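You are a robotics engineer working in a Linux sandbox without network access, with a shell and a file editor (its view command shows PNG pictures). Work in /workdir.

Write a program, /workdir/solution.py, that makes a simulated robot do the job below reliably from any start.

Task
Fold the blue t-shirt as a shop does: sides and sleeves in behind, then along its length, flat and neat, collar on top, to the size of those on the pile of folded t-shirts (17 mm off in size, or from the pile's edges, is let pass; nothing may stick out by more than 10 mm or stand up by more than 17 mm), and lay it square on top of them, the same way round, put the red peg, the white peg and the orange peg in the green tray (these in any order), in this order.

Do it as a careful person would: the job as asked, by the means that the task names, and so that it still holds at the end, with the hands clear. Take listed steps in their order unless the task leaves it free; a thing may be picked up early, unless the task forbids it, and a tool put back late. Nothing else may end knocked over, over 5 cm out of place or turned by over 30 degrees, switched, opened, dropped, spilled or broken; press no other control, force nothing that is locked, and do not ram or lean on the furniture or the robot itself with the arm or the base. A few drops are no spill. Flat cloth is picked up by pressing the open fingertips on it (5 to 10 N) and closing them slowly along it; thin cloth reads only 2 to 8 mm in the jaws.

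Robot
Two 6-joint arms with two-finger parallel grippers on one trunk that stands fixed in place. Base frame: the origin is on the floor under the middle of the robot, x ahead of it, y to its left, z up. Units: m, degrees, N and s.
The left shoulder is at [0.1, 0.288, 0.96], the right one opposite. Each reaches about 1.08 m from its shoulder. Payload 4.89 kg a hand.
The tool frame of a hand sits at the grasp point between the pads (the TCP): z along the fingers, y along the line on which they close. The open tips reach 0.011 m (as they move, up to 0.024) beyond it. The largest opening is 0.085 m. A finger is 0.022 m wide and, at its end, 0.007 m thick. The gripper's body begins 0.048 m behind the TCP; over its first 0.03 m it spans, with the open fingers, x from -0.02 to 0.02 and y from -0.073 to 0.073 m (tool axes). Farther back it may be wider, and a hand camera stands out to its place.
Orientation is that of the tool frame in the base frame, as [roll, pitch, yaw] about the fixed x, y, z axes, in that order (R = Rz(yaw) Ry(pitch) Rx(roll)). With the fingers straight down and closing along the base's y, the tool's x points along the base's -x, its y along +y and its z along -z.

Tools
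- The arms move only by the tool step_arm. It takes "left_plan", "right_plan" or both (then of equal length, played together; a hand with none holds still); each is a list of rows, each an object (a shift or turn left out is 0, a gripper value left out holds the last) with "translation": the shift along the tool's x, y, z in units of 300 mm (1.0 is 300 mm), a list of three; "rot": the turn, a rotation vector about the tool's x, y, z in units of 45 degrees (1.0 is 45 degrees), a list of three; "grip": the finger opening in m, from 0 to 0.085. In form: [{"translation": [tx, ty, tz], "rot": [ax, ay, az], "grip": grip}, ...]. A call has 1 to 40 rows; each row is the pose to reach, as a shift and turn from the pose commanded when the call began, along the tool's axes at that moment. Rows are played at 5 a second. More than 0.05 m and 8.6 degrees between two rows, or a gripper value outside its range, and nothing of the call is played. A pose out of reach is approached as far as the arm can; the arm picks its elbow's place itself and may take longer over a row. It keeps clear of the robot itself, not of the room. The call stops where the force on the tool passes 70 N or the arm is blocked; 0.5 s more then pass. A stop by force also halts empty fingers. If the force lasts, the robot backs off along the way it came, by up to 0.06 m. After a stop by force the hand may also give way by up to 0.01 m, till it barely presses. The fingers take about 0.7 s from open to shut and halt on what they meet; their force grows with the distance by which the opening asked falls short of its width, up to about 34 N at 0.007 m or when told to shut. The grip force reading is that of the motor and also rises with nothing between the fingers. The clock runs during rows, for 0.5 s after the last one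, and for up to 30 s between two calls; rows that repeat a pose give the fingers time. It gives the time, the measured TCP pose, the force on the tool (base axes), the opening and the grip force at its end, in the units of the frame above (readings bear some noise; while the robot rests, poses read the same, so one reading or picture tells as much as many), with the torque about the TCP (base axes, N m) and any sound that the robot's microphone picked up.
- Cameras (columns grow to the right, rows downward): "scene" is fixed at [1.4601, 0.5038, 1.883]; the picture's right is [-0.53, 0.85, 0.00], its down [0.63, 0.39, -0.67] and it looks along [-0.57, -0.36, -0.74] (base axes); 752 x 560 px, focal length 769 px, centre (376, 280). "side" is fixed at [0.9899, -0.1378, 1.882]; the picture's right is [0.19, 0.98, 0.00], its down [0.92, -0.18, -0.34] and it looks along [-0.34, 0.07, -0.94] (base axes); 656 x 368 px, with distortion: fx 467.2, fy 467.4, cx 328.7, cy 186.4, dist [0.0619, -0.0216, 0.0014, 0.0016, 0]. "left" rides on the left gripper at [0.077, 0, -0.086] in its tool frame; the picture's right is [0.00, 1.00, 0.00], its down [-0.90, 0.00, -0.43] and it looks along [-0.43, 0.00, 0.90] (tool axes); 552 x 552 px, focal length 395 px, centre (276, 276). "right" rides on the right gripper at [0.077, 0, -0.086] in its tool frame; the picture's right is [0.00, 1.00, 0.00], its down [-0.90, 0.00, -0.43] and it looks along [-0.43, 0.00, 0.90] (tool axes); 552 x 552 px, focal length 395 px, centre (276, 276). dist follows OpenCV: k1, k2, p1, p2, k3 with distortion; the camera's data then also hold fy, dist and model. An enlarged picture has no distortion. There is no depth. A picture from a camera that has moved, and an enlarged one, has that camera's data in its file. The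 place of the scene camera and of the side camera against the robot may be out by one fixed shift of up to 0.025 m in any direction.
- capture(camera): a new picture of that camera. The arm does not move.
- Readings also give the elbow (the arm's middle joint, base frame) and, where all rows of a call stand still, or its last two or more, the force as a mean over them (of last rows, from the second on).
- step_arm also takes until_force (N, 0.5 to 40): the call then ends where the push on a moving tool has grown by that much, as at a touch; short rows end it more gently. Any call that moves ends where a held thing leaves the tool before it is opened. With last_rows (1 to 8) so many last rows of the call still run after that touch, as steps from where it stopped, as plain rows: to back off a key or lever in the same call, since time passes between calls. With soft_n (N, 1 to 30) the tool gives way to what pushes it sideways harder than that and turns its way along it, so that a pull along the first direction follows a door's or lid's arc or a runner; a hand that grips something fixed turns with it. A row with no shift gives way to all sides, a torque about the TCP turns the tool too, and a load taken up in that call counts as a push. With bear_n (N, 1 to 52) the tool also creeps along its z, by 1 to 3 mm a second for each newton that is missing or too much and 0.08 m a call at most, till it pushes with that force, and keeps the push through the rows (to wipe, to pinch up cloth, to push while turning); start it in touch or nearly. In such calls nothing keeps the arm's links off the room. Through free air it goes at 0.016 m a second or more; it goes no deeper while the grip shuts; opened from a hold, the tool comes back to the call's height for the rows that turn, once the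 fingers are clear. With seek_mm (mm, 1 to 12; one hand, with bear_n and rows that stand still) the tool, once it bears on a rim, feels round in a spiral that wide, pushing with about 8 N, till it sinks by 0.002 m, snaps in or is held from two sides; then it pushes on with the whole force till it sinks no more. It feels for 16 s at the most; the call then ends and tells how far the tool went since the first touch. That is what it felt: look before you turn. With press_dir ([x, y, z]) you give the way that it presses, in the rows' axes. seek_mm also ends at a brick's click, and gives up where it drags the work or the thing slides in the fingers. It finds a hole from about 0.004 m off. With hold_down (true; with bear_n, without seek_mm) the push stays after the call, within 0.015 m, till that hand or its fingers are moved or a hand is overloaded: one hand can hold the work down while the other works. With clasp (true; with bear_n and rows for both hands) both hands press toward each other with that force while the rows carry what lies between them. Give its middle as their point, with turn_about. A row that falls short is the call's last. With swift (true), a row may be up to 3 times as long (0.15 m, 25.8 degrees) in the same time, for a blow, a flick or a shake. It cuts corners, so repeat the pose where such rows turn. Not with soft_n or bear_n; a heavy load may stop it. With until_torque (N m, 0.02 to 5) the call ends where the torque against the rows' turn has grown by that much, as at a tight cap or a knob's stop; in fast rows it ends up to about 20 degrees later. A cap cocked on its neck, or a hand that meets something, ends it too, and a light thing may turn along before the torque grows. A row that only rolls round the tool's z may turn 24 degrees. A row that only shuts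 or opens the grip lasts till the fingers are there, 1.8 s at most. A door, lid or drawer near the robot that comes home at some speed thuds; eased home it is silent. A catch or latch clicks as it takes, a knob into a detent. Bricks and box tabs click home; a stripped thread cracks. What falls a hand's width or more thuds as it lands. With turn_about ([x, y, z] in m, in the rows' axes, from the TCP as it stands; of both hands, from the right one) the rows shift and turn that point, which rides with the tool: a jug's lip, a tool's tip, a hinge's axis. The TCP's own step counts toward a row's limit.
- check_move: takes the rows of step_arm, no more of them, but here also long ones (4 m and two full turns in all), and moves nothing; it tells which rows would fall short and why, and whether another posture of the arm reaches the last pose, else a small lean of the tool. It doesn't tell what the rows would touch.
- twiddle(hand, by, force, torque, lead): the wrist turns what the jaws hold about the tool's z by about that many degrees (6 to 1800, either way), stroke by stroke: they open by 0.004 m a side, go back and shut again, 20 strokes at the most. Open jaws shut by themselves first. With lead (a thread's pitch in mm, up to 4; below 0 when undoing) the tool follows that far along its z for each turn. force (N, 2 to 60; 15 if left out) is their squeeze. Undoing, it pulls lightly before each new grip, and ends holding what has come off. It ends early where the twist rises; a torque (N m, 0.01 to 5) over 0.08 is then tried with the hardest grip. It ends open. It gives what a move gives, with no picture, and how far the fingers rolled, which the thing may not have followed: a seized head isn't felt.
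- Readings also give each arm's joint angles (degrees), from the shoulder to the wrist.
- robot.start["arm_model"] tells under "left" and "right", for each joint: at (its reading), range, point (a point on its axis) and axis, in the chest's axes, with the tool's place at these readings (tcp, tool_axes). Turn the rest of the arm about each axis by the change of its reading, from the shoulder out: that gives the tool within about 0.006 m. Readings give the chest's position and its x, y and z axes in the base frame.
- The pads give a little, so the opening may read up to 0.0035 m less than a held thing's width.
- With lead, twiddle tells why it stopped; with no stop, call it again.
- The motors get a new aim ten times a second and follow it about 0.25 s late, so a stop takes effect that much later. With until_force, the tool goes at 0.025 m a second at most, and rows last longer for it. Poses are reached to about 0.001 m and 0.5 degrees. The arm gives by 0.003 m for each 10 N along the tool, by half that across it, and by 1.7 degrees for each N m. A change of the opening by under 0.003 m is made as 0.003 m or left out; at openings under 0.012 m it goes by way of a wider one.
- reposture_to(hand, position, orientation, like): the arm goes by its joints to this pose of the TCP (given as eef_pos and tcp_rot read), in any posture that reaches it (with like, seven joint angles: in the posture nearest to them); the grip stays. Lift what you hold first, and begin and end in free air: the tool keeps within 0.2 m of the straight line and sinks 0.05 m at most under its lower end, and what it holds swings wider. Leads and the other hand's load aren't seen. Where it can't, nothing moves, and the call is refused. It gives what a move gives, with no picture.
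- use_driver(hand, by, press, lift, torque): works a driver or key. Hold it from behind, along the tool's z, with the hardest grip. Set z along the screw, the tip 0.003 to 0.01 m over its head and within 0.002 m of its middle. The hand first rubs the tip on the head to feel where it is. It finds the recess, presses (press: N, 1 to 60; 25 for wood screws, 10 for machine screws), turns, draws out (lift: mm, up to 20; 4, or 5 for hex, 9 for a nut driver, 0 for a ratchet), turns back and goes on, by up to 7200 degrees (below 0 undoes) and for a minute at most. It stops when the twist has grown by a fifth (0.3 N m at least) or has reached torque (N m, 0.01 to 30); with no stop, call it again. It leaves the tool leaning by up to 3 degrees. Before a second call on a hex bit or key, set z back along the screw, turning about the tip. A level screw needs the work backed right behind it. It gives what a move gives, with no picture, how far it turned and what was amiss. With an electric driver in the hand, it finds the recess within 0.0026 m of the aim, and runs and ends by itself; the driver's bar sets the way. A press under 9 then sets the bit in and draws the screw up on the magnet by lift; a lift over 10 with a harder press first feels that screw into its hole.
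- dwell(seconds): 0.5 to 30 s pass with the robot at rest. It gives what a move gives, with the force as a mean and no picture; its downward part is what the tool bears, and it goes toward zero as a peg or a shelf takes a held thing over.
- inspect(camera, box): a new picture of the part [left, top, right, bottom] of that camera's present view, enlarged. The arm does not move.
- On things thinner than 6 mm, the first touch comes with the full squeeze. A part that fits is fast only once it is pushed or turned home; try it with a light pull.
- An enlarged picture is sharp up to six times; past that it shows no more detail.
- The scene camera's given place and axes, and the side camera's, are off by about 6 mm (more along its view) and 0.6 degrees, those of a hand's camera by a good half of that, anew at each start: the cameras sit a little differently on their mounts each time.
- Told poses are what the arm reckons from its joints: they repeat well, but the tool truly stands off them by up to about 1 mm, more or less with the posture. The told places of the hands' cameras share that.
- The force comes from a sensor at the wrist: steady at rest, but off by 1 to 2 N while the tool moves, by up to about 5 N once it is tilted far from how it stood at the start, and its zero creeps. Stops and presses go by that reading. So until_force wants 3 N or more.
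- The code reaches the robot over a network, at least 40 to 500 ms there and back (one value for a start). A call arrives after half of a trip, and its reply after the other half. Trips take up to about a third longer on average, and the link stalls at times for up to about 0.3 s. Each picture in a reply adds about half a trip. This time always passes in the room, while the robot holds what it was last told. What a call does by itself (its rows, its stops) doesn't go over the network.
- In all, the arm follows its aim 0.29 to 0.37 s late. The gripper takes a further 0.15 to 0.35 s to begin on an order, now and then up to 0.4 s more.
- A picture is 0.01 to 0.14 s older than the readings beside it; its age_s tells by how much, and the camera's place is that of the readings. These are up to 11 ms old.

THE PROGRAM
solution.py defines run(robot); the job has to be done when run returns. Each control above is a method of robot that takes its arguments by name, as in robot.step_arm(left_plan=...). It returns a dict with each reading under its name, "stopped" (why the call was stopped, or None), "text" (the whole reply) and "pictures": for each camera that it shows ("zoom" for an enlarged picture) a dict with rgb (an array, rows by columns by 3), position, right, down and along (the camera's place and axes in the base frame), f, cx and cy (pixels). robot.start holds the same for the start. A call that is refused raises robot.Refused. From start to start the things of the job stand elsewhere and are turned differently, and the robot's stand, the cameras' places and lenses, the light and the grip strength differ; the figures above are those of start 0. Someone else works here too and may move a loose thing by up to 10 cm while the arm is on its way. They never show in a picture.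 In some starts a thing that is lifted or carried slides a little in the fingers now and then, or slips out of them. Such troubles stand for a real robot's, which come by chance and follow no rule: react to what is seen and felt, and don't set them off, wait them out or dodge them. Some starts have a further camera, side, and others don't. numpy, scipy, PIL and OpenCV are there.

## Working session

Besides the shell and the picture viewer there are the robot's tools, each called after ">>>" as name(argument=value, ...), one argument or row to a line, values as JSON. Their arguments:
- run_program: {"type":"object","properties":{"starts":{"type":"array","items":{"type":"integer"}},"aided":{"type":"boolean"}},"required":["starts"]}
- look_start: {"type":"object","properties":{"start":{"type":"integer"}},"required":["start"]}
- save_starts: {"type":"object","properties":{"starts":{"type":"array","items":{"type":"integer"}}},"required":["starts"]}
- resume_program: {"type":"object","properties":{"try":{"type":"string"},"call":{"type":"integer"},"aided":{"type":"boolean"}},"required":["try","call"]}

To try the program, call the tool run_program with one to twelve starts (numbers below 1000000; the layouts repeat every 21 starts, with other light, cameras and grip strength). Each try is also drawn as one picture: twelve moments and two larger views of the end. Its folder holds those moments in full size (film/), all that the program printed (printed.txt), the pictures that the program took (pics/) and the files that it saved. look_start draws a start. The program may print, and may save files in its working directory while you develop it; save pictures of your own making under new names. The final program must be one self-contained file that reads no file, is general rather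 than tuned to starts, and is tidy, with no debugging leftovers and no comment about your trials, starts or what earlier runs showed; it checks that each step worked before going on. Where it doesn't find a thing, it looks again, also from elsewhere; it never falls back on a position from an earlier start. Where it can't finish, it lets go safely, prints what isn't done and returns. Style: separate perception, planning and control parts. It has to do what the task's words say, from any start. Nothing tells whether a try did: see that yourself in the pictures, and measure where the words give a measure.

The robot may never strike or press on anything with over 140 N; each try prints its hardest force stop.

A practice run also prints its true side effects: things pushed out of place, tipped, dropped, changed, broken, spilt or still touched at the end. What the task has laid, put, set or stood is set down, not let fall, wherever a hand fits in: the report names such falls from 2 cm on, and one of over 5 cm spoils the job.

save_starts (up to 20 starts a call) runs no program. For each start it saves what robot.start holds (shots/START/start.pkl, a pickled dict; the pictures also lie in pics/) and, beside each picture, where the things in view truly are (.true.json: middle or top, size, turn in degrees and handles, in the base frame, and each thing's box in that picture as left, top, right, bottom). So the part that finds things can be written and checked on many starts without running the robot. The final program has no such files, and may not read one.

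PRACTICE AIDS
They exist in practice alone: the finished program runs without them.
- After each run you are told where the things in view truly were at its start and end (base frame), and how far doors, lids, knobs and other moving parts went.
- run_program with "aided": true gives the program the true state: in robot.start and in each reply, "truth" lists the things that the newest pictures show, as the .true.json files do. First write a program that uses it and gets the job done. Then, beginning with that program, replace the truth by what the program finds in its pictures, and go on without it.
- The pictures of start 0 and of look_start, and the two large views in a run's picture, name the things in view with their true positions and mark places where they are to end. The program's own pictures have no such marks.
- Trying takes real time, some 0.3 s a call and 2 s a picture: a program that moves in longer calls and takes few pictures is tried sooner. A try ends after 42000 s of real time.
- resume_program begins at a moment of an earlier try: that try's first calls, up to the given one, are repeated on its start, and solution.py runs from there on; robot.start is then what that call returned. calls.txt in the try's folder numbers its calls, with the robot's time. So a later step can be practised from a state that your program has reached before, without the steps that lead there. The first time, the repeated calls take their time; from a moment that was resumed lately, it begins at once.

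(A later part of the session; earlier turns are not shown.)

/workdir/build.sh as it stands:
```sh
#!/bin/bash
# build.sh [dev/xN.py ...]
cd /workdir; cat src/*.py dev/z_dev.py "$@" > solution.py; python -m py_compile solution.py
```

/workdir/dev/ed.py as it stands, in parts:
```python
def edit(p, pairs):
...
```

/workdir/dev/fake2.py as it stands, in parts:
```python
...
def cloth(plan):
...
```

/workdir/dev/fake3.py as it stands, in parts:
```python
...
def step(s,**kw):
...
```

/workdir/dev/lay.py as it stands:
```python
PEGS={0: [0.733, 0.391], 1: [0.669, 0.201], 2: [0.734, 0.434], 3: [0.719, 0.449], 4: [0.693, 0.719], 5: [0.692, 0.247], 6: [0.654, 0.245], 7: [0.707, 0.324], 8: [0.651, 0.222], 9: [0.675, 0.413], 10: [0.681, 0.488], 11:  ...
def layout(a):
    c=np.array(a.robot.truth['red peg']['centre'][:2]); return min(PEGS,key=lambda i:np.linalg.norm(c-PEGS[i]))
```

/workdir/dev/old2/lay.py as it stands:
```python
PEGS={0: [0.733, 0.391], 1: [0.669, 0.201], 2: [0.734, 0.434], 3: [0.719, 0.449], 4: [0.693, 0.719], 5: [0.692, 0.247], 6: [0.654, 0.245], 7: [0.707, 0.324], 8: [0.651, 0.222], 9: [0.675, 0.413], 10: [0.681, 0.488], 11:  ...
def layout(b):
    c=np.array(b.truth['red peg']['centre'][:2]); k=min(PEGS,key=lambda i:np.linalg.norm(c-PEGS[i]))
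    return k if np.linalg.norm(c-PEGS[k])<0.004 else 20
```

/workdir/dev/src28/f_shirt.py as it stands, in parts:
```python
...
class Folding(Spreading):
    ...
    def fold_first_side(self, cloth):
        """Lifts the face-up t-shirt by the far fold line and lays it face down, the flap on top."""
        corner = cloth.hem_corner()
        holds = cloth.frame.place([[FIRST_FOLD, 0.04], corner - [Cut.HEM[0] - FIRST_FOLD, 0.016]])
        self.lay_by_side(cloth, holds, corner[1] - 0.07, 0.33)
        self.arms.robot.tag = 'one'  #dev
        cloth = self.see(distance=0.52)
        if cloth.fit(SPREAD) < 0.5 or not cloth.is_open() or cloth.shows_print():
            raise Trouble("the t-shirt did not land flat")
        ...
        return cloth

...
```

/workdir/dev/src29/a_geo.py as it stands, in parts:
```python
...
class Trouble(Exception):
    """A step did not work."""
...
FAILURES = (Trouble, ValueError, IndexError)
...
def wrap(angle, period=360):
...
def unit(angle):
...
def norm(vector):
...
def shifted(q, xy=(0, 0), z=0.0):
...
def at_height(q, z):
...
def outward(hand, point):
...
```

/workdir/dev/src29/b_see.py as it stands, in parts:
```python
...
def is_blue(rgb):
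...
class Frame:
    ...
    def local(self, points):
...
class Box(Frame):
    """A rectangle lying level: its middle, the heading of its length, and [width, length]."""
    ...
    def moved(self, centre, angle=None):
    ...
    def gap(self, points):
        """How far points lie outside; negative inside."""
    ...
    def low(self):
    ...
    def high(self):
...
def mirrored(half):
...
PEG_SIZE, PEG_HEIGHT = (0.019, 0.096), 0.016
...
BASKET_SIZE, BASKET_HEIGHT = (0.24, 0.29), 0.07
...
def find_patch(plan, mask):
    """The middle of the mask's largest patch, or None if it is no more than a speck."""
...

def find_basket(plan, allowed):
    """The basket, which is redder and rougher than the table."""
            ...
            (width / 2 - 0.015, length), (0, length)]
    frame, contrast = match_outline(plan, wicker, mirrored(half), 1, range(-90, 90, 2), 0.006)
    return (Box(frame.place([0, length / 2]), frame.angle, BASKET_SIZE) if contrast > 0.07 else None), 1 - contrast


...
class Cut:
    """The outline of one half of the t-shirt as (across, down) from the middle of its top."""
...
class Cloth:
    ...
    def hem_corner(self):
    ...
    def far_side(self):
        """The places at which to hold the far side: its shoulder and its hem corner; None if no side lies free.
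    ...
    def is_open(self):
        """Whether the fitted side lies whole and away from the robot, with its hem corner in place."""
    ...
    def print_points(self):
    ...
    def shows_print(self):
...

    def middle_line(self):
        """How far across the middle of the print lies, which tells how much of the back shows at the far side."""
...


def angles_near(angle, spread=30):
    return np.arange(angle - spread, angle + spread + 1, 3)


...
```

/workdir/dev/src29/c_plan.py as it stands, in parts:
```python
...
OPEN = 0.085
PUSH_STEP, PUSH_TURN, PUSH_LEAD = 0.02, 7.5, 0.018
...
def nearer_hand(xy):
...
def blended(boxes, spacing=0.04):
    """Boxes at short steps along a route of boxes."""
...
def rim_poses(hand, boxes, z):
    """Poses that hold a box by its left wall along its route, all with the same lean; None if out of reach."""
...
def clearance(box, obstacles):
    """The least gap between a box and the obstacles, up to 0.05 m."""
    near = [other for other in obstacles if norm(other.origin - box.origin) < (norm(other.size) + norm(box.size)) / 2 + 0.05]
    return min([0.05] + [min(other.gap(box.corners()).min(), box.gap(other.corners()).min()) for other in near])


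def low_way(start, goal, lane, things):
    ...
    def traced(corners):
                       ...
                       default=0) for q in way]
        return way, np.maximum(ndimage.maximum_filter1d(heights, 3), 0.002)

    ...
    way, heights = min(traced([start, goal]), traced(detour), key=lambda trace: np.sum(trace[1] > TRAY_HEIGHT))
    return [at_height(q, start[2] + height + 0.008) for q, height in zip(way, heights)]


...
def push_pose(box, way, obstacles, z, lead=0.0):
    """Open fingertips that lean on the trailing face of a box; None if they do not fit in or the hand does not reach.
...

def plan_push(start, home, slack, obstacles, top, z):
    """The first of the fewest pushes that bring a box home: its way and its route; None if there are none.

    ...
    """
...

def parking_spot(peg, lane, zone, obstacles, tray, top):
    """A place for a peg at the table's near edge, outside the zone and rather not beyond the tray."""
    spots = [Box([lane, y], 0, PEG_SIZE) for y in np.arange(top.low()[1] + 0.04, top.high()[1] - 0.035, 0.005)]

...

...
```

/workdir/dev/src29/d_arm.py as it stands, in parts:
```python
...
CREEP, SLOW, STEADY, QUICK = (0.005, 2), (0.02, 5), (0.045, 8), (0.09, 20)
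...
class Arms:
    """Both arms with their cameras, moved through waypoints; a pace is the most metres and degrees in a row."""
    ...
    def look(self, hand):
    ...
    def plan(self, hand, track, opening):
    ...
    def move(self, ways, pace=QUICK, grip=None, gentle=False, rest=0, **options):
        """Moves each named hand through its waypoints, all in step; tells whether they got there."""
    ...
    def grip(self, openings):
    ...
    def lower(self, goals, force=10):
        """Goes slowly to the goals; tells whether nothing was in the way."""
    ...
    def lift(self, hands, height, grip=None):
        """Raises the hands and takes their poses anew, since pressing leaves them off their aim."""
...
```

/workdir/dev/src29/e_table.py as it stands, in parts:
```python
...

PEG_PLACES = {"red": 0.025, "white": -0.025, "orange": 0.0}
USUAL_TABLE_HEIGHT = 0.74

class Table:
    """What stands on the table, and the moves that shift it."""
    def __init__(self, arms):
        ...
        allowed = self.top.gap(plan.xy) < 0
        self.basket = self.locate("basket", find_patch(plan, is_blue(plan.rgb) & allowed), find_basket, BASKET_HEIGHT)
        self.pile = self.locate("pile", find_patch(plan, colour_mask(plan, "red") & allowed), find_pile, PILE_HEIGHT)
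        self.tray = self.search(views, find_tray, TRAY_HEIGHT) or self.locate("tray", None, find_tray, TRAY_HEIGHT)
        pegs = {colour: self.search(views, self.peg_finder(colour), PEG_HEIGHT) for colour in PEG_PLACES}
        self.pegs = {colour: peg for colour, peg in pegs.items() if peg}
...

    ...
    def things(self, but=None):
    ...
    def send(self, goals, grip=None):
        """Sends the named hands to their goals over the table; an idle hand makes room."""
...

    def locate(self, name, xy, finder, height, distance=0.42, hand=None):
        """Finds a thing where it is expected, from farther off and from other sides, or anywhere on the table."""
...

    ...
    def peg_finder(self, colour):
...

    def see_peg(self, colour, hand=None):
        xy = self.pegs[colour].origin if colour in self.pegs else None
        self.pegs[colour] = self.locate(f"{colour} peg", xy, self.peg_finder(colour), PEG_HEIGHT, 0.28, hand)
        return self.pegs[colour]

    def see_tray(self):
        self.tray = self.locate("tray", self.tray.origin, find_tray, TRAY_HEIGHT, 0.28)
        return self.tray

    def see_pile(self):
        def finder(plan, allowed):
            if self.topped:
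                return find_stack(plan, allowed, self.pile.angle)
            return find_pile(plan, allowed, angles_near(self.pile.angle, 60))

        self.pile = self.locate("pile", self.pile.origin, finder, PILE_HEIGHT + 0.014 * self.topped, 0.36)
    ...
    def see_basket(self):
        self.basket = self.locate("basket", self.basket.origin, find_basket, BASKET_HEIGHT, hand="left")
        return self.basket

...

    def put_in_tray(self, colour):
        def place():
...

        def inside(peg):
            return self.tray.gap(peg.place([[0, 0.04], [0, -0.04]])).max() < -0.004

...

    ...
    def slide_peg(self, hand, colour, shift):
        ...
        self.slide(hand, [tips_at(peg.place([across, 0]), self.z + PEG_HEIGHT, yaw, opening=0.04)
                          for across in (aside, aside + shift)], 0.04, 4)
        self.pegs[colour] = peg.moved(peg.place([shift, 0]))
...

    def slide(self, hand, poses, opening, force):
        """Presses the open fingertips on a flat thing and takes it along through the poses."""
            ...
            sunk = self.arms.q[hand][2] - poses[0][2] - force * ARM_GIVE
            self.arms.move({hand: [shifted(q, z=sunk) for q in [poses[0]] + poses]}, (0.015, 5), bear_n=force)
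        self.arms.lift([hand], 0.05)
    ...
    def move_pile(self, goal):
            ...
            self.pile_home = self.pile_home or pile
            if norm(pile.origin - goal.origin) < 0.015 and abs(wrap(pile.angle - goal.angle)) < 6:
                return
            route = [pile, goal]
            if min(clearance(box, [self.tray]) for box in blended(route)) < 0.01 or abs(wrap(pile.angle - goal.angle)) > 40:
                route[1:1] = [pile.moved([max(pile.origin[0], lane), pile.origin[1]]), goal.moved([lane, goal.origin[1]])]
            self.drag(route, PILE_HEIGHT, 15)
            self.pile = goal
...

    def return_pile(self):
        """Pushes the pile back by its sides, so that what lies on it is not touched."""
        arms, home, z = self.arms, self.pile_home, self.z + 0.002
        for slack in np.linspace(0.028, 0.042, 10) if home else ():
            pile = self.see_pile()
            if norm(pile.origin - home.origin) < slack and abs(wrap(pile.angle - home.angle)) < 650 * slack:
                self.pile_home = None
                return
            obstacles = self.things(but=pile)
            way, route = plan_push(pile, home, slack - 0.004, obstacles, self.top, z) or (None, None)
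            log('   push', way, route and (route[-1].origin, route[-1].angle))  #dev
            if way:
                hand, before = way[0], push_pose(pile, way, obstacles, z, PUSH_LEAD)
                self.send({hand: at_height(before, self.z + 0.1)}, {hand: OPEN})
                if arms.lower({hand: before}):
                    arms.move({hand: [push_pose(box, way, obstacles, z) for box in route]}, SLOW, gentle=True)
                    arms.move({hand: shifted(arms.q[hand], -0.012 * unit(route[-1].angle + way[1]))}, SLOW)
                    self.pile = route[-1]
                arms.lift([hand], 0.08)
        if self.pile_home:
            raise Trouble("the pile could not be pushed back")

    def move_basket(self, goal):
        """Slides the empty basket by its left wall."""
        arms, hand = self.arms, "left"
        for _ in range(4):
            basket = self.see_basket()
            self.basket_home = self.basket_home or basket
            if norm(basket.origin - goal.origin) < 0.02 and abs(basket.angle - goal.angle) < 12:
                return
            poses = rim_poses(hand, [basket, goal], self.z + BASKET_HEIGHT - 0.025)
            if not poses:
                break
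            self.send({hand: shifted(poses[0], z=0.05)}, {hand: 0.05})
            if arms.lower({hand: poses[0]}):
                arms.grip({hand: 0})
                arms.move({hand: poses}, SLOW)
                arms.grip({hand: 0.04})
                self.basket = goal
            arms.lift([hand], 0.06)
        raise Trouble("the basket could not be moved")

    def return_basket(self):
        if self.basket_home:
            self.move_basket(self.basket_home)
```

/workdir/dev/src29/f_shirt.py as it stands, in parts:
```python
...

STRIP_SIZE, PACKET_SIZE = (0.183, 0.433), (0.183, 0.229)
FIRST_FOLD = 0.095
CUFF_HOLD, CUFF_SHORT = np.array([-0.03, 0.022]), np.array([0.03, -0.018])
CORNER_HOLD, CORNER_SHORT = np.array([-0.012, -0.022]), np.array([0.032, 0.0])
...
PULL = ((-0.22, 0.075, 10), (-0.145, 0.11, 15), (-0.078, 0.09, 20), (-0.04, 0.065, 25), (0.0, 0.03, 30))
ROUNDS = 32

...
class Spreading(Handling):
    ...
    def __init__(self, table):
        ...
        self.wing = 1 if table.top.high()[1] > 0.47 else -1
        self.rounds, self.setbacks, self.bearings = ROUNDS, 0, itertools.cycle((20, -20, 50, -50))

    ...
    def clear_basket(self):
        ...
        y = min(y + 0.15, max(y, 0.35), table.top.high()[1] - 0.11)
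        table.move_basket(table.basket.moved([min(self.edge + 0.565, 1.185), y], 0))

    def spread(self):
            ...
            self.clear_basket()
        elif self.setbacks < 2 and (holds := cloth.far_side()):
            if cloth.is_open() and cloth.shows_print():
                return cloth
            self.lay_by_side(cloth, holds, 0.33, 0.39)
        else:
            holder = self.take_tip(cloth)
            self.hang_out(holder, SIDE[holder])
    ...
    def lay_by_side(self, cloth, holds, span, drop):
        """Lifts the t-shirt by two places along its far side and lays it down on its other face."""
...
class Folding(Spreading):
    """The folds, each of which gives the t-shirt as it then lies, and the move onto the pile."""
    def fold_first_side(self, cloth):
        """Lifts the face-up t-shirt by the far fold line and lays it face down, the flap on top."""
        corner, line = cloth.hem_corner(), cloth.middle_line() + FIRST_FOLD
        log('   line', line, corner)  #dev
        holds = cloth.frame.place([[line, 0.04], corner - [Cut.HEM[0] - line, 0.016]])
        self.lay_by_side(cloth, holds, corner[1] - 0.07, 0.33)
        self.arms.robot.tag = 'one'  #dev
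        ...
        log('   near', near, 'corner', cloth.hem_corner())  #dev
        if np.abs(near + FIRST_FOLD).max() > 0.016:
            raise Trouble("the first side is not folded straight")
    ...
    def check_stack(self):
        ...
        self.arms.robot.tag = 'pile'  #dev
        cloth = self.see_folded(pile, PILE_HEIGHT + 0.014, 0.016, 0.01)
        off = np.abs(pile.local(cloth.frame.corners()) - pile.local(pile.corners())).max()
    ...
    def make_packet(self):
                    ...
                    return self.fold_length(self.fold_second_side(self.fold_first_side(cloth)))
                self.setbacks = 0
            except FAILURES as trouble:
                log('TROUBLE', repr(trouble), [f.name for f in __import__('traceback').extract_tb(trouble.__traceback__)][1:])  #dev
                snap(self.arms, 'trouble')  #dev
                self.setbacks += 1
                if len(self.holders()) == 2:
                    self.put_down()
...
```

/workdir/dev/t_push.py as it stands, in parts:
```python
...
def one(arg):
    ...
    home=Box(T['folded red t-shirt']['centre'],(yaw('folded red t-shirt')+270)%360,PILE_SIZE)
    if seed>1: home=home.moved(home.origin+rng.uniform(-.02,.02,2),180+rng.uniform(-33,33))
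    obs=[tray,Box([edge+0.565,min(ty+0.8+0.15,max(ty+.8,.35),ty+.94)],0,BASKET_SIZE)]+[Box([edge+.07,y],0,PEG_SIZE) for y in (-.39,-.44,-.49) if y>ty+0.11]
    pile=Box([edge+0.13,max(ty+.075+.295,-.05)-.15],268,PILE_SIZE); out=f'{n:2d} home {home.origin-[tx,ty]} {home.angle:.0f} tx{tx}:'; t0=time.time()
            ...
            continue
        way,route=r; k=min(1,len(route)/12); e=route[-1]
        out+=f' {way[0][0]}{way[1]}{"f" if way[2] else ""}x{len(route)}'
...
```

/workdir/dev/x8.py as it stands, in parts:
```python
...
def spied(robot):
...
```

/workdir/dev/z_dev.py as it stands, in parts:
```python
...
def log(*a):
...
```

```bash
cd /workdir; cat dev/ed.py; cat > tmp/e1.py <<'E'
exec(open('dev/ed.py').read())
edit('src/b_see.py',[
(('    def middle_line(self):','def angles_near'),
'''    def is_twisted(self):
        """Whether the print lies so far off the middle that the front must have slid round against the back."""
        across = self.frame.local(self.print_points())[:, 0]
        log('   print', np.mean(np.percentile(across, [1, 99])))  #dev
        return np.mean(np.percentile(across, [1, 99])) > 0.03


'''),
])
edit('src/c_plan.py',[
('''    near = [other for other in obstacles if norm(other.origin - box.origin) < (norm(other.size) + norm(box.size)) / 2 + 0.05]
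''','''    near = [other for other in obstacles
            if norm(other.origin - box.origin) < (norm(other.size) + norm(box.size)) / 2 + 0.05]
'''),
('np.maximum(ndimage.maximum_filter1d(heights, 3), 0.002)','ndimage.maximum_filter1d(heights, 3)'),
('start[2] + height + 0.008)','start[2] + height + 0.013)'),
(('def plan_push(','def parking_spot'),
'''def plan_push(start, home, obstacles, top, z):
    """The first of the fewest pushes that bring a box nearest to home: its way and its route; None if none helps.

    This is a best-first search in short straight and bent steps. A long push ends early, for another look.
    """
    def miss(box):
        return 400 * (norm(box.origin - home.origin) ** 2 + (wrap(box.angle - home.angle) / 650) ** 2)

    margin, order = min(0.018, clearance(start, obstacles), clearance(home, obstacles)) - 0.002, itertools.count()
    queue, seen, best, least = [(0.0, next(order), 0.0, [(None, start)])], set(), None, np.inf
    while queue and queue[0][0] < least and len(seen) < 12000:
        _, _, cost, steps = heapq.heappop(queue)
        way, box = steps[-1]
        cell = (way, *np.round(box.origin / 0.012), round(box.angle / PUSH_TURN))
        if cell in seen:
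            continue
        seen.add(cell)
        if way:
            q = push_pose(box, way, obstacles, z)
            if q is None or clearance(box, obstacles) < margin or top.gap(box.origin) > -0.09:
                continue
            cost += 0.003 * abs(q[4:] @ unit(q[3] + 90)) + max(box.origin[0] - home.origin[0], 0)
            if cost + miss(box) < least and miss(box) < 0.7 * miss(start):
                best, least = steps[1:], cost + miss(box)
        for direction in (0, 90, 180, 270):
            hand = nearer_hand(box.origin)
            other = (hand, direction, 180 * int(abs(wrap(box.angle + direction - outward(hand, box.origin))) > 120))
            if way and way[1] == direction:
                other = way
            elif push_pose(box, other, obstacles, z, PUSH_LEAD) is None:
                continue
            for turn in (0, PUSH_TURN, -PUSH_TURN):
                after = box.moved(box.origin + PUSH_STEP * unit(box.angle + direction + turn / 2), box.angle + turn)
                spent = cost + PUSH_STEP * (1.15 if turn else 1) + 0.15 * (other != way)
                turns = abs(wrap(after.angle - home.angle)) / PUSH_TURN
                left = max(norm(after.origin - home.origin), PUSH_STEP * turns)
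                heapq.heappush(queue, (spent + 1.6 * left, next(order), spent, steps + [(other, after)]))
    if best is None:
        return None
    route = [box for _, box in itertools.takewhile(lambda step: step[0] == best[0][0], best)]
    return best[0][0], route[:-8] if len(route) > 16 else route


'''),
('np.arange(top.low()[1] + 0.04, top.high()[1] - 0.035, 0.005)','np.arange(top.low()[1] + 0.06, top.high()[1] - 0.055, 0.005)'),
])
E
python tmp/e1.py; git diff --stat 2>/dev/null; diff dev/src29/c_plan.py src/c_plan.py | head -30; cat dev/fake3.py
```

```text
def edit(p, pairs):
    s=open(p).read()
    for a,b in pairs:
        if isinstance(a,tuple):
            i=s.index(a[0]); j=s.index(a[1],i) if a[1] else len(s); s=s[:i]+b+s[j:]
        else:
            assert s.count(a)==1,(p,a,s.count(a)); s=s.replace(a,b)
    open(p,'w').write(s)
162c162,163
<     near = [other for other in obstacles if norm(other.origin - box.origin) < (norm(other.size) + norm(box.size)) / 2 + 0.05]
---
>     near = [other for other in obstacles
>             if norm(other.origin - box.origin) < (norm(other.size) + norm(box.size)) / 2 + 0.05]
173c174
<         return way, np.maximum(ndimage.maximum_filter1d(heights, 3), 0.002)
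---
>         return way, ndimage.maximum_filter1d(heights, 3)
177c178
<     return [at_height(q, start[2] + height + 0.008) for q, height in zip(way, heights)]
---
>     return [at_height(q, start[2] + height + 0.013) for q, height in zip(way, heights)]
208,209c209,210
< def plan_push(start, home, slack, obstacles, top, z):
<     """The first of the fewest pushes that bring a box home: its way and its route; None if there are none.
---
> def plan_push(start, home, obstacles, top, z):
>     """The first of the fewest pushes that bring a box nearest to home: its way and its route; None if none helps.
212a214,216
>     def miss(box):
>         return 400 * (norm(box.origin - home.origin) ** 2 + (wrap(box.angle - home.angle) / 650) ** 2)
> 
214,216c218,220
<     queue, seen = [(0.0, next(order), 0.0, [(None, start)], False)], set()
<     while queue and len(seen) < 8000:
<         _, _, cost, steps, finished = heapq.heappop(queue)
---
>     queue, seen, best, least = [(0.0, next(order), 0.0, [(None, start)])], set(), None, np.inf
>     while queue and queue[0][0] < least and len(seen) < 12000:
"""dry run of the whole chain with ideal perception: fake3.py "[layouts]" collar_side"""
exec(open('/workdir/dev/fake.py').read())
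import glob,traceback,time
CS=int(sys.argv[2]) if len(sys.argv)>2 else 1
def truth(n): return json.load(open(glob.glob(f'/workdir/runs/01[45]_start{n}')[0]+'/all.json'))
ST={}
def fake_table(T):
    def init(s,arms):
        s.arms,s.z=arms,0.74; tx,ty=T['peg dish']['top'][:2]
        s.pile_home=s.basket_home=None; s.topped=False
        s.top=Box([tx+0.25,ty+0.3875],90,[0.7,1.325]); s.edge=tx-0.1; s.lane=s.edge+0.07
        yaw=lambda n:T[n].get('yaw',T[n].get('yaw_deg',0))
        s.tray=Box([tx,ty],90,TRAY_SIZE)
        s.pegs={c:Box(T[c+' peg']['centre'],yaw(c+' peg'),PEG_SIZE) for c in PEG_PLACES}
        s.basket=Box(T['wicker basket']['centre'],wrap(yaw('wicker basket'),180),BASKET_SIZE)
        s.pile=Box(T['folded red t-shirt']['centre'],(yaw('folded red t-shirt')+270)%360,PILE_SIZE)
        print('  pile',s.pile.origin,s.pile.angle,'basket',s.basket.origin,s.basket.angle,'tray',tx,ty); ST.update(k=0,t=s)
    Table.__init__=init
    def locate(s,name,xy,finder,height,distance=0.42,hand=None):
        s.view(hand or s.free_hand(xy),xy,s.z+height,distance)
        return s.pile if 'pile' in name else s.basket if 'basket' in name else s.tray if name=='tray' else s.pegs[name.split()[0]]
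    Table.locate=locate
def drawn(xy,poly,z=0.745,half=0.45):
    plan=Plan([],xy,z,half); plan.seen[:]=True; plan.rgb[:]=(160,120,70)
    cv2.fillPoly(plan.rgb,[np.round((np.array(poly)-plan.corner)/plan.step)[:,::-1].astype('i4')],(40,90,200)); return Cloth(plan,True)
def folded_half(w,l): return [(0,0.013),(0.052,0),(w/2,0.016),(w/2,l),(0,l)]
G['relief']=lambda v,b,z:(b.place([[0.05,0.05],[0,0],[0,0.01]]),np.array([0.032,0.02,0.02]))
def full(half): return [np.array(p) for p in half]+[np.array(p)*[-1,1] for p in half[::-1]]
def see(s,height=0.004,distance=0.58,hand=None):
    xy=s.xy; s.table.view(hand or nearer_hand(xy),xy,s.z+height,distance); t=s.arms.robot.tag; e=s.edge
    if t=='state': ST['k']+=1; t=['basket','d2','down','up'][min(ST['k'],4)-1]
    if t=='basket': return drawn(xy,xy+np.array([[.1,.1],[.1,-.1],[-.1,-.1],[-.1,.1]]))
    if t=='d2':
        best=None
        for side in (1,-1):
            for ang in range(0,360):
                f=Frame((0,0),ang,side); a,b=f.place(Cut.CUFF_TOP*[-1,1]),f.place(Cut.HEM)
                if abs(a[0]-b[0])<0.01 and f.place(Cut.CUFF_TOP)[0]>a[0] and (a[1]-b[1])*CS>0: best=Frame(np.array([e+0.065,xy[1]])-(a+b)/2,ang,side)
        return drawn(xy,best.place([Cut.CUFF_TOP*[-1,1],Cut.SHOULDER*[-1,1],Cut.COLLAR*[-1,1]]+Cut.HALF[:7]+[(0,0.3)]))
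    F=lambda x:Frame([e+x,s.sheet_y(CS)+0.21*CS],-90*CS,CS)
    if t in('up','down'):
        c=drawn(xy,F(0.18).place(Cut.HALF+[(-0.14,0.42),(-0.14,0.045),Cut.COLLAR*[-1,1]])); c.shows_print=lambda:t=='up'; c.middle_line=lambda:0.015; return c
    if t=='one': return drawn(xy,F(0.125).place(Cut.HALF+[(-0.092,0.42),(-0.092,0.02),Cut.COLLAR*[-1,1]]))
    if t=='strip': return drawn(xy,F(0.125).place(full(folded_half(0.183,0.43))))
    ang=s.table.pile.angle if s.table.topped else 90*CS if t=='front' else 270
    return drawn(xy,Frame(np.array(xy)-0.114*unit(ang),ang).place(full(folded_half(0.184,0.228))))
Handling.see=see
G['lowest_point']=lambda v:(np.r_[ST['t'].edge+0.14,0.0,0.87],np.array([0.01,0.02]))
G['snap']=lambda *a:None
G['true']=lambda *a:None
_log0=G['log']
def lg(*a):
    if any(k in str(a[0]) for k in('pinch off','stage','push','TROUBLE','NOT')): print(*a)
    _log0(*a)
G['log']=lg
_T=G['Trouble'].__init__
def ti(s,*a):
    print('   at',[f.name for f in traceback.extract_stack()[-6:-1]]); _T(s,*a)
G['Trouble'].__init__=ti
def capture(s,camera):
    s.n+=1; return {'pictures':{camera:s.r.start['pictures'][camera]}}
Spy.capture=capture
_step=Fake.step_arm
def step(s,**kw):
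    st=_step(s,**kw)
    for h in HANDS:
        if h+'_plan' in kw and kw[h+'_plan'][-1].get('grip')==0.012: st[h+'_gripper_width']=0.015
    return st
Fake.step_arm=step
_pp=G['parking_spot']
def pp(*a):
    r=_pp(*a); print('   park',r.origin,end=''); return r
G['parking_spot']=pp
for n in eval(sys.argv[1]):
    print('layout',n); T=truth(n); fake_table(T); f=Fake(0); G['layout']=lambda a:n; G['_log']=None; t0=time.time()
    try: G['run'](f)
    except Exception: traceback.print_exc(limit=-3)
    print('  clock',round(f.state['clock']),'calls',f.n,'cpu',round(time.time()-t0))
```

```bash
cd /workdir; cat > tmp/e2.py <<'E'
exec(open('dev/ed.py').read())
edit('src/b_see.py',[
('return np.mean(np.percentile(across, [1, 99])) > 0.03','return abs(np.mean(np.percentile(across, [1, 99]))) > 0.03'),
('def find_basket(plan, allowed):','def find_basket(plan, allowed, angles=range(-90, 90, 2)):'),
('mirrored(half), 1, range(-90, 90, 2), 0.006)','mirrored(half), 1, angles, 0.006)'),
])
edit('src/e_table.py',[
('PEG_PLACES = {"red": 0.025, "white": -0.025, "orange": 0.0}\n','PEGS, TRAY_PLACES = ("red", "white", "orange"), (0.025, -0.025, 0.0)\n'),
('''        self.basket = self.locate("basket", find_patch(plan, is_blue(plan.rgb) & allowed), find_basket, BASKET_HEIGHT)
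''','''        blue = find_patch(plan, is_blue(plan.rgb) & allowed)
        self.basket = self.locate("basket", blue, find_basket, BASKET_HEIGHT, 0.52)
'''),
('PEG_HEIGHT) for colour in PEG_PLACES}','PEG_HEIGHT) for colour in PEGS}'),
('def locate(self, name, xy, finder, height, distance=0.42, hand=None):','def locate(self, name, xy, finder, height, distance=0.42, hand=None):'),
(('    def see_peg(self','    def see_tray'),
'''    def see_peg(self, colour, hand=None):
        """Finds a peg, and notes those that lie right beside it."""
        def finder(plan, allowed):
            found = {other: self.peg_finder(other)(plan, allowed) for other in PEGS}
            peg = found[colour][0]
            self.pegs.update({other: box for other, (box, miss) in found.items()
                              if peg and miss < 0.6 and other != colour and peg.gap(box.origin) < 0.05})
            return found[colour]

        xy = self.pegs[colour].origin if colour in self.pegs else None
        self.pegs[colour] = self.locate(f"{colour} peg", xy, finder, PEG_HEIGHT, 0.28, hand)
        return self.pegs[colour]

'''),
('''        self.basket = self.locate("basket", self.basket.origin, find_basket, BASKET_HEIGHT, hand="left")
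''','''        def finder(plan, allowed):
            return find_basket(plan, allowed, self.basket.angle + np.arange(-44, 45, 2))

        self.basket = self.locate("basket", self.basket.origin, finder, BASKET_HEIGHT, 0.47, "left")
'''),
(('    def put_in_tray(self','        def inside'),
'''    def pegs_in_turn(self):
        """The pegs from right to left, so that each one is taken from the end of a row."""
        return sorted(PEGS, key=lambda colour: self.pegs[colour].origin[1] if colour in self.pegs else np.inf)

    def put_in_tray(self, colour, across):
        def place():
            tray = self.see_tray()
            return Box(tray.place([across * np.sign(tray.across[0]), 0]), tray.angle, PEG_SIZE)

'''),
('for across in (aside, aside + shift)], 0.04, 4)','for across in (aside, aside + shift)], 0.04, 4, 0.003)'),
('def slide(self, hand, poses, opening, force):','def slide(self, hand, poses, opening, force, step=0.015):'),
('[poses[0]] + poses]}, (0.015, 5), bear_n=force)','[poses[0]] + poses]}, (step, 5), bear_n=force)'),
('''            if min(clearance(box, [self.tray]) for box in blended(route)) < 0.01 or abs(wrap(pile.angle - goal.angle)) > 40:
                route[1:1] = [pile.moved([max(pile.origin[0], lane), pile.origin[1]]), goal.moved([lane, goal.origin[1]])]
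''','''            if min(clearance(box, [self.tray]) for box in blended(route)) < 0.01 or askew > 40:
                route[1:1] = [pile.moved([max(pile.origin[0], lane), pile.origin[1]]),
                              goal.moved([lane, goal.origin[1]])]
'''),
('''            if norm(pile.origin - goal.origin) < 0.015 and abs(wrap(pile.angle - goal.angle)) < 6:
''','''            askew = abs(wrap(pile.angle - goal.angle))
            if norm(pile.origin - goal.origin) < 0.015 and askew < 6:
'''),
(('    def return_pile(self):','    def return_basket'),
'''    def return_pile(self):
        """Pushes the pile back by its sides, so that what lies on it is not touched."""
        def at_home(slack):
            return (norm(self.pile.origin - home.origin) < slack
                    and abs(wrap(self.pile.angle - home.angle)) < 650 * slack)

        home = self.pile_home or self.pile
        for slack in np.linspace(0.025, 0.04, 10):
            pile = self.see_pile()
            push = not at_home(slack) and plan_push(pile, home, self.things(but=pile), self.top, self.z + 0.002)
            log('   push', push and (push[0], push[1][-1].origin, push[1][-1].angle), pile.origin - home.origin, wrap(pile.angle - home.angle))  #dev
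            if not push:
                break
            self.push_pile(*push)
        if not at_home(0.044):
            raise Trouble("the pile could not be pushed back")

    def push_pile(self, way, route):
        arms, hand, z, obstacles = self.arms, way[0], self.z + 0.002, self.things(but=self.pile)
        before = push_pose(self.pile, way, obstacles, z, PUSH_LEAD)
        self.send({hand: at_height(before, self.z + 0.1)}, {hand: OPEN})
        if arms.lower({hand: before}):
            arms.move({hand: [push_pose(box, way, obstacles, z) for box in route]}, SLOW, gentle=True)
            arms.move({hand: shifted(arms.q[hand], -0.012 * unit(route[-1].angle + way[1]))}, SLOW)
            self.pile = route[-1]
        arms.lift([hand], 0.08)

    def move_basket(self, goal, slack):
        """Slides the empty basket by its left wall."""
        arms, hand = self.arms, "left"
        for _ in range(4):
            basket = self.see_basket()
            self.basket_home = self.basket_home or basket
            if norm(basket.origin - goal.origin) < slack and abs(basket.angle - goal.angle) < 12:
                return
            poses = rim_poses(hand, [basket, goal], self.z + BASKET_HEIGHT - 0.025)
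            if not poses:
                break
            self.send({hand: shifted(poses[0], z=0.05)}, {hand: 0.05})
            if arms.lower({hand: poses[0]}):
                arms.grip({hand: 0})
                arms.move({hand: poses}, SLOW)
                arms.grip({hand: 0.04})
                self.basket = goal
            arms.lift([hand], 0.06)
        raise Trouble("the basket could not be moved")

'''),
('self.move_basket(self.basket_home)','self.move_basket(self.basket_home, 0.02)'),
])
edit('src/f_shirt.py',[
('STRIP_SIZE, PACKET_SIZE = (0.183, 0.433), (0.183, 0.229)\nFIRST_FOLD = 0.095\n','STRIP_SIZE, PACKET_SIZE = (0.18, 0.433), (0.183, 0.229)\nFIRST_FOLD = (0.0945, 0.091)\n'),
('ROUNDS = 32','ROUNDS, FLIPS = 45, 5'),
('self.rounds, self.setbacks, self.bearings = ROUNDS, 0,','self.rounds, self.flips, self.bearings = ROUNDS, 0,'),
('table.basket.moved([min(self.edge + 0.565, 1.185), y], 0))','table.basket.moved([min(self.edge + 0.565, 1.185), y], 0), 0.045)'),
('''        elif self.setbacks < 2 and (holds := cloth.far_side()):
            if cloth.is_open() and cloth.shows_print():
                return cloth
            self.lay_by_side(cloth, holds, 0.33, 0.39)
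        else:
            holder''','''        elif self.flips < FLIPS and (holds := cloth.far_side()) and not cloth.is_twisted():
            self.flips += 1
            if cloth.is_open() and cloth.shows_print():
                return cloth
            self.lay_by_side(cloth, holds, 0.33, 0.39)
        else:
            self.flips = 0
            holder'''),
('''        corner, line = cloth.hem_corner(), cloth.middle_line() + FIRST_FOLD
        log('   line', line, corner)  #dev
        holds = cloth.frame.place([[line, 0.04], corner - [Cut.HEM[0] - line, 0.016]])
''','''        corner = cloth.hem_corner()
        holds = cloth.frame.place([[FIRST_FOLD[0], 0.04], corner - [Cut.HEM[0] - FIRST_FOLD[1], 0.016]])
'''),
('if np.abs(near + FIRST_FOLD).max() > 0.016:','if (np.abs(near + STRIP_SIZE[0] / 2) > np.linspace(0.015, 0.021, 5)).any():'),
('''                self.setbacks = 0
''',''),
('''                self.setbacks += 1
''',''),
('PILE_HEIGHT + 0.014, 0.016, 0.01)','PILE_HEIGHT + 0.014, 0.016, 0.0105)'),
])
edit('src/b_see.py',[
(('    def is_twisted(self):','def angles_near'),
'''    def is_twisted(self):
        """Whether the print lies so far off the middle that the front must have slid round against the back."""
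        if not (self.is_open() and self.shows_print()):
            return False
        across = self.frame.local(self.print_points())[:, 0]
        log('   print', np.mean(np.percentile(across, [1, 99])))  #dev
        return abs(np.mean(np.percentile(across, [1, 99]))) > 0.03


'''),
])
open('src/g_run.py','w').write('''

def attempt(shirt, name, step, *arguments):
    """Does one step and leaves the hands empty and clear; tells whether it worked."""
    worked = True
    for action in (lambda: step(*arguments), shirt.put_down):
        try:
            action()
        except FAILURES as trouble:
            print(f"Not done: {name}; {trouble}.")
            log('NOT DONE', name, trouble)  #dev
            worked = False
    return worked


def run(robot):
    arms = Arms(robot)
    arms = spied(robot)  #dev
    try:
        table = Table(arms)
    except FAILURES as trouble:
        print(f"Nothing is done: {trouble}.")
        return
    shirt = Folding(table)
    attempt(shirt, "folding the t-shirt onto the pile", shirt.fold)
    attempt(shirt, "putting the pile back", table.return_pile)
    attempt(shirt, "putting the basket back", table.return_basket)
    if not table.topped:
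        print("Not done: the pegs, which come after the t-shirt.")
        return
    for colour, across in zip(table.pegs_in_turn(), TRAY_PLACES):
        attempt(shirt, f"putting the {colour} peg in the tray", table.put_in_tray, colour, across)
''')
E
python tmp/e2.py; sed -i 's/PEG_PLACES/PEGS/; s/c.middle_line=lambda:0.015/c.is_twisted=lambda:False/' dev/fake3.py
python - <<'E'
exec(open('dev/ed.py').read())
edit('dev/t_push.py',[(('    for slack in np.linspace','        way,route=r'),
'''    for slack in np.linspace(0.025,0.04,10):
        off,ask=norm(pile.origin-home.origin),wrap(pile.angle-home.angle)
        if off<slack and abs(ask)<650*slack: return out+f' OK {off:.3f} {ask:.0f} t{time.time()-t0:.0f}'
        r=plan_push(pile,home,obs,top,0.742)
        if not r:
            out+=' none'; break
'''),
("    if seed>1: home=home.moved(home.origin+rng.uniform(-.02,.02,2),180+rng.uniform(-33,33))","    if seed>1: home=home.moved(home.origin+rng.uniform(-.02,.02,2),180+rng.uniform(-33,33))\n    if seed>4: home=home.moved([tx+rng.uniform(.28,.33),ty+rng.uniform(-.02,.12)])")])
E
timeout 560 python dev/t_push.py "[0,2,5]"
```

```text
 0 home [0.295 0.112] 163 tx0.73: r90x9 r90x8 r180x3 OK 0.007 1 t2
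 1 home [0.256 0.118] 196 tx0.68: r90x20 r90x8 OK 0.014 -1 t0
 2 home [ 0.238 -0.033] 164 tx0.73: r90x12 r90x8 OK 0.026 8 t1
 3 home [0.255 0.031] 210 tx0.73: r90x10 r90x6 OK 0.015 -1 t0
 4 home [0.275 0.122] 197 tx0.68: l90x14 OK 0.012 16 t0
 5 home [0.251 0.087] 167 tx0.68: r90x19 r90x7 OK 0.015 3 t0
 6 home [ 0.327 -0.002] 159 tx0.68: r90x23 r90x9 r180x3 OK 0.024 0 t6
 7 home [0.222 0.038] 185 tx0.73: r90x18 r90x8 OK 0.006 -3 t0
 8 home [0.236 0.004] 151 tx0.68: r90x22 r90x8 OK 0.021 7 t2
 9 home [0.244 0.076] 159 tx0.68: r90x9 r90x8 OK 0.010 14 t0
10 home [0.245 0.102] 167 tx0.68: r90x15 r270x4 OK 0.005 -6 t1
11 home [0.24 0.05] 208 tx0.73: r90x15 OK 0.015 4 t0
12 home [0.208 0.124] 181 tx0.68: r90x18 r90x8 OK 0.024 -4 t0
13 home [0.216 0.028] 187 tx0.68: r90x25 r90x7 OK 0.012 2 t0
14 home [ 0.281 -0.018] 185 tx0.68: r90x27 r90x7 OK 0.021 -2 t0
15 home [ 0.229 -0.009] 164 tx0.68: r90x23 r90x7 OK 0.027 2 t0
16 home [0.229 0.056] 213 tx0.68: r90x25 r90x8 OK 0.018 -3 t0
17 home [ 0.321 -0.042] 177 tx0.68: r90x18 r90x8 OK 0.019 -1 t1
18 home [ 0.237 -0.04 ] 205 tx0.68: r90x11 r90x8 OK 0.015 -0 t0
19 home [0.256 0.091] 153 tx0.68: r90x24 r90x8 OK 0.011 0 t1
 0 home [0.301 0.119] 149 tx0.73: r90x16 r180x4 OK 0.005 -1 t1
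 1 home [0.276 0.119] 179 tx0.68: r90x20 r90x9 OK 0.008 0 t0
 2 home [ 0.232 -0.035] 201 tx0.73: r90x11 r90x8 OK 0.008 -0 t0
 3 home [0.266 0.025] 153 tx0.73: r90x16 r180x1 OK 0.006 16 t1
 4 home [0.276 0.134] 188 tx0.68: l90x11 r180x3 OK 0.007 -0 t1
 5 home [0.267 0.076] 201 tx0.68: r90x20 r90x8 OK 0.009 -8 t0
 6 home [ 0.341 -0.006] 213 tx0.68: r90x25 r90x8 OK 0.009 1 t1
 7 home [0.213 0.038] 205 tx0.73: r90x17 r90x8 OK 0.009 -4 t0
 8 home [0.254 0.011] 161 tx0.68: r90x23 r90x7 OK 0.007 1 t0
 9 home [0.235 0.079] 192 tx0.68: r90x9 r90x8 OK 0.004 -4 t0
10 home [0.254 0.109] 174 tx0.68: r90x15 r270x2 OK 0.017 5 t1
11 home [0.238 0.045] 161 tx0.73: r90x9 r90x7 r270x2 OK 0.007 1 t2
12 home [0.211 0.116] 179 tx0.68: r90x18 r90x9 OK 0.017 -4 t0
13 home [0.222 0.036] 174 tx0.68: r90x25 r90x8 OK 0.019 -1 t0
14 home [ 0.265 -0.021] 150 tx0.68: r90x26 r90x8 r180x2 OK 0.007 1 t4
15 home [ 0.245 -0.027] 213 tx0.68: r90x24 r90x8 OK 0.014 -11 t0
16 home [0.246 0.065] 170 tx0.68: r90x24 r90x9 OK 0.011 3 t0
17 home [ 0.335 -0.033] 195 tx0.68: r90x18 r90x8 OK 0.020 -2 t1
18 home [ 0.256 -0.036] 200 tx0.68: r90x12 r90x9 r270x1 OK 0.008 -5 t0
19 home [0.264 0.083] 201 tx0.68: r90x24 r90x8 OK 0.006 -6 t1
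 0 home [0.301 0.046] 190 tx0.73: r90x15 r90x7 OK 0.012 6 t1
 1 home [0.308 0.101] 175 tx0.68: r90x22 r90x8 OK 0.018 5 t0
 2 home [0.303 0.05 ] 201 tx0.73: r90x11 r90x7 OK 0.014 -2 t0
 3 home [0.306 0.106] 194 tx0.73: r90x9 r90x8 OK 0.014 8 t0
 4 home [0.316 0.107] 186 tx0.68: l90x15 r180x2 OK 0.010 1 t1
 5 home [0.33  0.089] 148 tx0.68: r90x16 r90x10 r180x3 OK 0.009 -0 t5
 6 home [0.296 0.057] 177 tx0.68: r90x21 r90x8 OK 0.004 -4 t1
 7 home [ 0.305 -0.018] 186 tx0.73: r90x22 r90x7 OK 0.019 4 t1
 8 home [0.288 0.025] 209 tx0.68: r90x23 r90x7 OK 0.005 2 t0
 9 home [0.312 0.115] 188 tx0.68: r90x11 r90x8 OK 0.008 4 t0
10 home [ 0.301 -0.019] 161 tx0.68: r90x13 r90x8 OK 0.008 11 t1
11 home [0.325 0.061] 165 tx0.73: r90x14 r90x1 r180x5 OK 0.019 -2 t1
12 home [0.292 0.008] 149 tx0.68: r90x19 r90x13 r180x3 OK 0.018 -3 t7
13 home [0.3   0.002] 182 tx0.68: r90x29 r90x7 OK 0.020 0 t1
14 home [0.3  0.09] 158 tx0.68: r90x22 r90x9 OK 0.010 3 t4
15 home [0.327 0.082] 210 tx0.68: r90x21 r90x7 OK 0.014 3 t1
16 home [0.302 0.079] 149 tx0.68: r90x23 r90x8 r180x3 OK 0.020 3 t6
17 home [0.287 0.12 ] 162 tx0.68: r90x14 r180x3 OK 0.005 3 t1
18 home [0.317 0.021] 176 tx0.68: r90x12 r90x8 OK 0.012 2 t0
19 home [0.302 0.021] 181 tx0.68: r90x28 r90x8 OK 0.008 3 t1
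```

```bash
cd /workdir; python - <<'E'
exec(open('dev/ed.py').read())
edit('src/e_table.py',[('''            self.push_pile(*push)
        if not''','''            self.push_pile(*push)
        else:
            self.see_pile()
        if not''')])
E
./build.sh dev/lay.py; (timeout 280 python dev/fake3.py "list(range(20))" 1 > tmp/f1.txt 2>&1 &) ; cd /workdir; timeout 280 python dev/fake3.py "list(range(20))" -1 > tmp/f2.txt 2>&1; sleep 5; grep -v "pinch off\|  pile \[" tmp/f1.txt | sed -e 's/   push.*//' | grep -v '^$' | cut -c1-170 | head -90; grep -c "" tmp/f2.txt; grep -E "TROUBLE|NOT|Not|Trace|Error" tmp/f2.txt
```

```text
Traceback (most recent call last):
  File "/workdir/dev/fake3.py", line 76, in <module>
    try: G['run'](f)
         ~~~~~~~~^^^
  File "<string>", line 1831, in run
  File "/workdir/dev/fake3.py", line 14, in init
    s.pegs={c:Box(T[c+' peg']['centre'],yaw(c+' peg'),PEG_SIZE) for c in PEGS}
                    ~^~~~~~~
TypeError: unsupported operand type(s) for +: 'int' and 'str'
Traceback (most recent call last):
  File "/workdir/dev/fake3.py", line 76, in <module>
    try: G['run'](f)
         ~~~~~~~~^^^
  File "<string>", line 1831, in run
  File "/workdir/dev/fake3.py", line 14, in init
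    s.pegs={c:Box(T[c+' peg']['centre'],yaw(c+' peg'),PEG_SIZE) for c in PEGS}
                    ~^~~~~~~
TypeError: unsupported operand type(s) for +: 'int' and 'str'
Traceback (most recent call last):
  File "/workdir/dev/fake3.py", line 76, in <module>
    try: G['run'](f)
         ~~~~~~~~^^^
  File "<string>", line 1831, in run
  File "/workdir/dev/fake3.py", line 14, in init
    s.pegs={c:Box(T[c+' peg']['centre'],yaw(c+' peg'),PEG_SIZE) for c in PEGS}
                    ~^~~~~~~
TypeError: unsupported operand type(s) for +: 'int' and 'str'
Traceback (most recent call last):
  File "/workdir/dev/fake3.py", line 76, in <module>
    try: G['run'](f)
         ~~~~~~~~^^^
  File "<string>", line 1831, in run
  File "/workdir/dev/fake3.py", line 14, in init
    s.pegs={c:Box(T[c+' peg']['centre'],yaw(c+' peg'),PEG_SIZE) for c in PEGS}
                    ~^~~~~~~
TypeError: unsupported operand type(s) for +: 'int' and 'str'
Traceback (most recent call last):
  File "/workdir/dev/fake3.py", line 76, in <module>
    try: G['run'](f)
         ~~~~~~~~^^^
  File "<string>", line 1831, in run
  File "/workdir/dev/fake3.py", line 14, in init
    s.pegs={c:Box(T[c+' peg']['centre'],yaw(c+' peg'),PEG_SIZE) for c in PEGS}
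                    ~^~~~~~~
TypeError: unsupported operand type(s) for +: 'int' and 'str'
Traceback (most recent call last):
  File "/workdir/dev/fake3.py", line 76, in <module>
    try: G['run'](f)
         ~~~~~~~~^^^
  File "<string>", line 1831, in run
  File "/workdir/dev/fake3.py", line 14, in init
    s.pegs={c:Box(T[c+' peg']['centre'],yaw(c+' peg'),PEG_SIZE) for c in PEGS}
                    ~^~~~~~~
TypeError: unsupported operand type(s) for +: 'int' and 'str'
Traceback (most recent call last):
  File "/workdir/dev/fake3.py", line 76, in <module>
    try: G['run'](f)
         ~~~~~~~~^^^
  File "<string>", line 1831, in run
  File "/workdir/dev/fake3.py", line 14, in init
    s.pegs={c:Box(T[c+' peg']['centre'],yaw(c+' peg'),PEG_SIZE) for c in PEGS}
                    ~^~~~~~~
TypeError: unsupported operand type(s) for +: 'int' and 'str'
Traceback (most recent call last):
  File "/workdir/dev/fake3.py", line 76, in <module>
    try: G['run'](f)
         ~~~~~~~~^^^
  File "<string>", line 1831, in run
  File "/workdir/dev/fake3.py", line 14, in init
    s.pegs={c:Box(T[c+' peg']['centre'],yaw(c+' peg'),PEG_SIZE) for c in PEGS}
                    ~^~~~~~~
TypeError: unsupported operand type(s) for +: 'int' and 'str'
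Traceback (most recent call last):
  File "/workdir/dev/fake3.py", line 76, in <module>
    try: G['run'](f)
         ~~~~~~~~^^^
  File "<string>", line 1831, in run
  File "/workdir/dev/fake3.py", line 14, in init
    s.pegs={c:Box(T[c+' peg']['centre'],yaw(c+' peg'),PEG_SIZE) for c in PEGS}
                    ~^~~~~~~
TypeError: unsupported operand type(s) for +: 'int' and 'str'
Traceback (most recent call last):
  File "/workdir/dev/fake3.py", line 76, in <module>
    try: G['run'](f)
         ~~~~~~~~^^^
  File "<string>", line 1831, in run
  File "/workdir/dev/fake3.py", line 14, in init
    s.pegs={c:Box(T[c+' peg']['centre'],yaw(c+' peg'),PEG_SIZE) for c in PEGS}
                    ~^~~~~~~
TypeError: unsupported operand type(s) for +: 'int' and 'str'
220
Traceback (most recent call last):
TypeError: unsupported operand type(s) for +: 'int' and 'str'
Traceback (most recent call last):
TypeError: unsupported operand type(s) for +: 'int' and 'str'
Traceback (most recent call last):
TypeError: unsupported operand type(s) for +: 'int' and 'str'
Traceback (most recent call last):
TypeError: unsupported operand type(s) for +: 'int' and 'str'
Traceback (most recent call last):
TypeError: unsupported operand type(s) for +: 'int' and 'str'
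Traceback (most recent call last):
TypeError: unsupported operand type(s) for +: 'int' and 'str'
Traceback (most recent call last):
TypeError: unsupported operand type(s) for +: 'int' and 'str'
Traceback (most recent call last):
TypeError: unsupported operand type(s) for +: 'int' and 'str'
Traceback (most recent call last):
TypeError: unsupported operand type(s) for +: 'int' and 'str'
Traceback (most recent call last):
TypeError: unsupported operand type(s) for +: 'int' and 'str'
Traceback (most recent call last):
TypeError: unsupported operand type(s) for +: 'int' and 'str'
Traceback (most recent call last):
TypeError: unsupported operand type(s) for +: 'int' and 'str'
Traceback (most recent call last):
TypeError: unsupported operand type(s) for +: 'int' and 'str'
Traceback (most recent call last):
TypeError: unsupported operand type(s) for +: 'int' and 'str'
Traceback (most recent call last):
TypeError: unsupported operand type(s) for +: 'int' and 'str'
Traceback (most recent call last):
TypeError: unsupported operand type(s) for +: 'int' and 'str'
Traceback (most recent call last):
TypeError: unsupported operand type(s) for +: 'int' and 'str'
Traceback (most recent call last):
TypeError: unsupported operand type(s) for +: 'int' and 'str'
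Traceback (most recent call last):
TypeError: unsupported operand type(s) for +: 'int' and 'str'
Traceback (most recent call last):
TypeError: unsupported operand type(s) for +: 'int' and 'str'
```

```bash
cd /workdir; grep -n "PEGS" dev/lay.py | cut -c1-100; sed -i 's/\bPEGS\b/PEG_COLOURS/g' src/*.py dev/fake3.py; ./build.sh dev/lay.py; (timeout 280 python dev/fake3.py "list(range(20))" 1 > tmp/f1.txt 2>&1 &) ; cd /workdir; timeout 280 python dev/fake3.py "list(range(20))" -1 > tmp/f2.txt 2>&1; sleep 5; grep -v "pinch off\|  pile \[" tmp/f1.txt | sed -e 's/   push.*//' | grep -v '^$' | cut -c1-170 | head -70; grep -c "" tmp/f2.txt; grep -E "TROUBLE|NOT|Not|Trace|Error" tmp/f2.txt | sort | uniq -c
```

```text
1:PEGS={0: [0.733, 0.391], 1: [0.669, 0.201], 2: [0.734, 0.434], 3: [0.719, 0.449], 4: [0.693, 0.719
3:    c=np.array(a.robot.truth['red peg']['centre'][:2]); return min(PEGS,key=lambda i:np.linalg.nor
layout 0
  clock 546 calls 323 cpu 5
layout 1
   park [ 0.65 -0.42]   park [ 0.65 -0.47]   park [ 0.65 -0.52]
  clock 541 calls 316 cpu 3
layout 2
  clock 575 calls 341 cpu 4
layout 3
  clock 544 calls 323 cpu 4
layout 4
   park [0.65  0.495]
  clock 483 calls 276 cpu 4
layout 5
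   park [ 0.65 -0.42]   park [ 0.65 -0.47]   park [ 0.65 -0.52]
  clock 550 calls 320 cpu 4
layout 6
   park [ 0.65 -0.42]   park [ 0.65 -0.47]   park [ 0.65 -0.52]
  clock 555 calls 322 cpu 6
layout 7
  clock 551 calls 323 cpu 4
layout 8
   park [ 0.65 -0.42]   park [ 0.65 -0.47]   park [ 0.65 -0.52]
  clock 542 calls 316 cpu 5
layout 9
   park [0.65 0.42]   park [0.65 0.47]   park [ 0.65  -0.375]
  clock 559 calls 332 cpu 4
layout 10
   park [0.65 0.58]   park [ 0.65  -0.505]
  clock 526 calls 311 cpu 4
layout 11
   park [0.7   0.465]
  clock 469 calls 270 cpu 3
layout 12
   park [ 0.65 -0.42]   park [ 0.65 -0.47]   park [ 0.65 -0.52]
  clock 543 calls 316 cpu 4
layout 13
  clock 555 calls 321 cpu 4
layout 14
   park [ 0.65 -0.42]   park [ 0.65 -0.47]   park [ 0.65 -0.52]
  clock 546 calls 316 cpu 4
layout 15
   park [ 0.65 -0.42]   park [ 0.65 -0.47]   park [ 0.65 -0.52]
  clock 544 calls 316 cpu 4
layout 16
  clock 549 calls 316 cpu 4
layout 17
   park [0.65 0.42]   park [0.65 0.46]   park [ 0.65  -0.375]
  clock 551 calls 325 cpu 4
layout 18
   park [0.65 0.5 ]   park [0.65 0.55]
  clock 559 calls 332 cpu 4
layout 19
  clock 547 calls 316 cpu 4
142
      1 TROUBLE Trouble('a part of the t-shirt lies out of reach') ['spread', 'lay_by_side', 'pinch_pose']
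```

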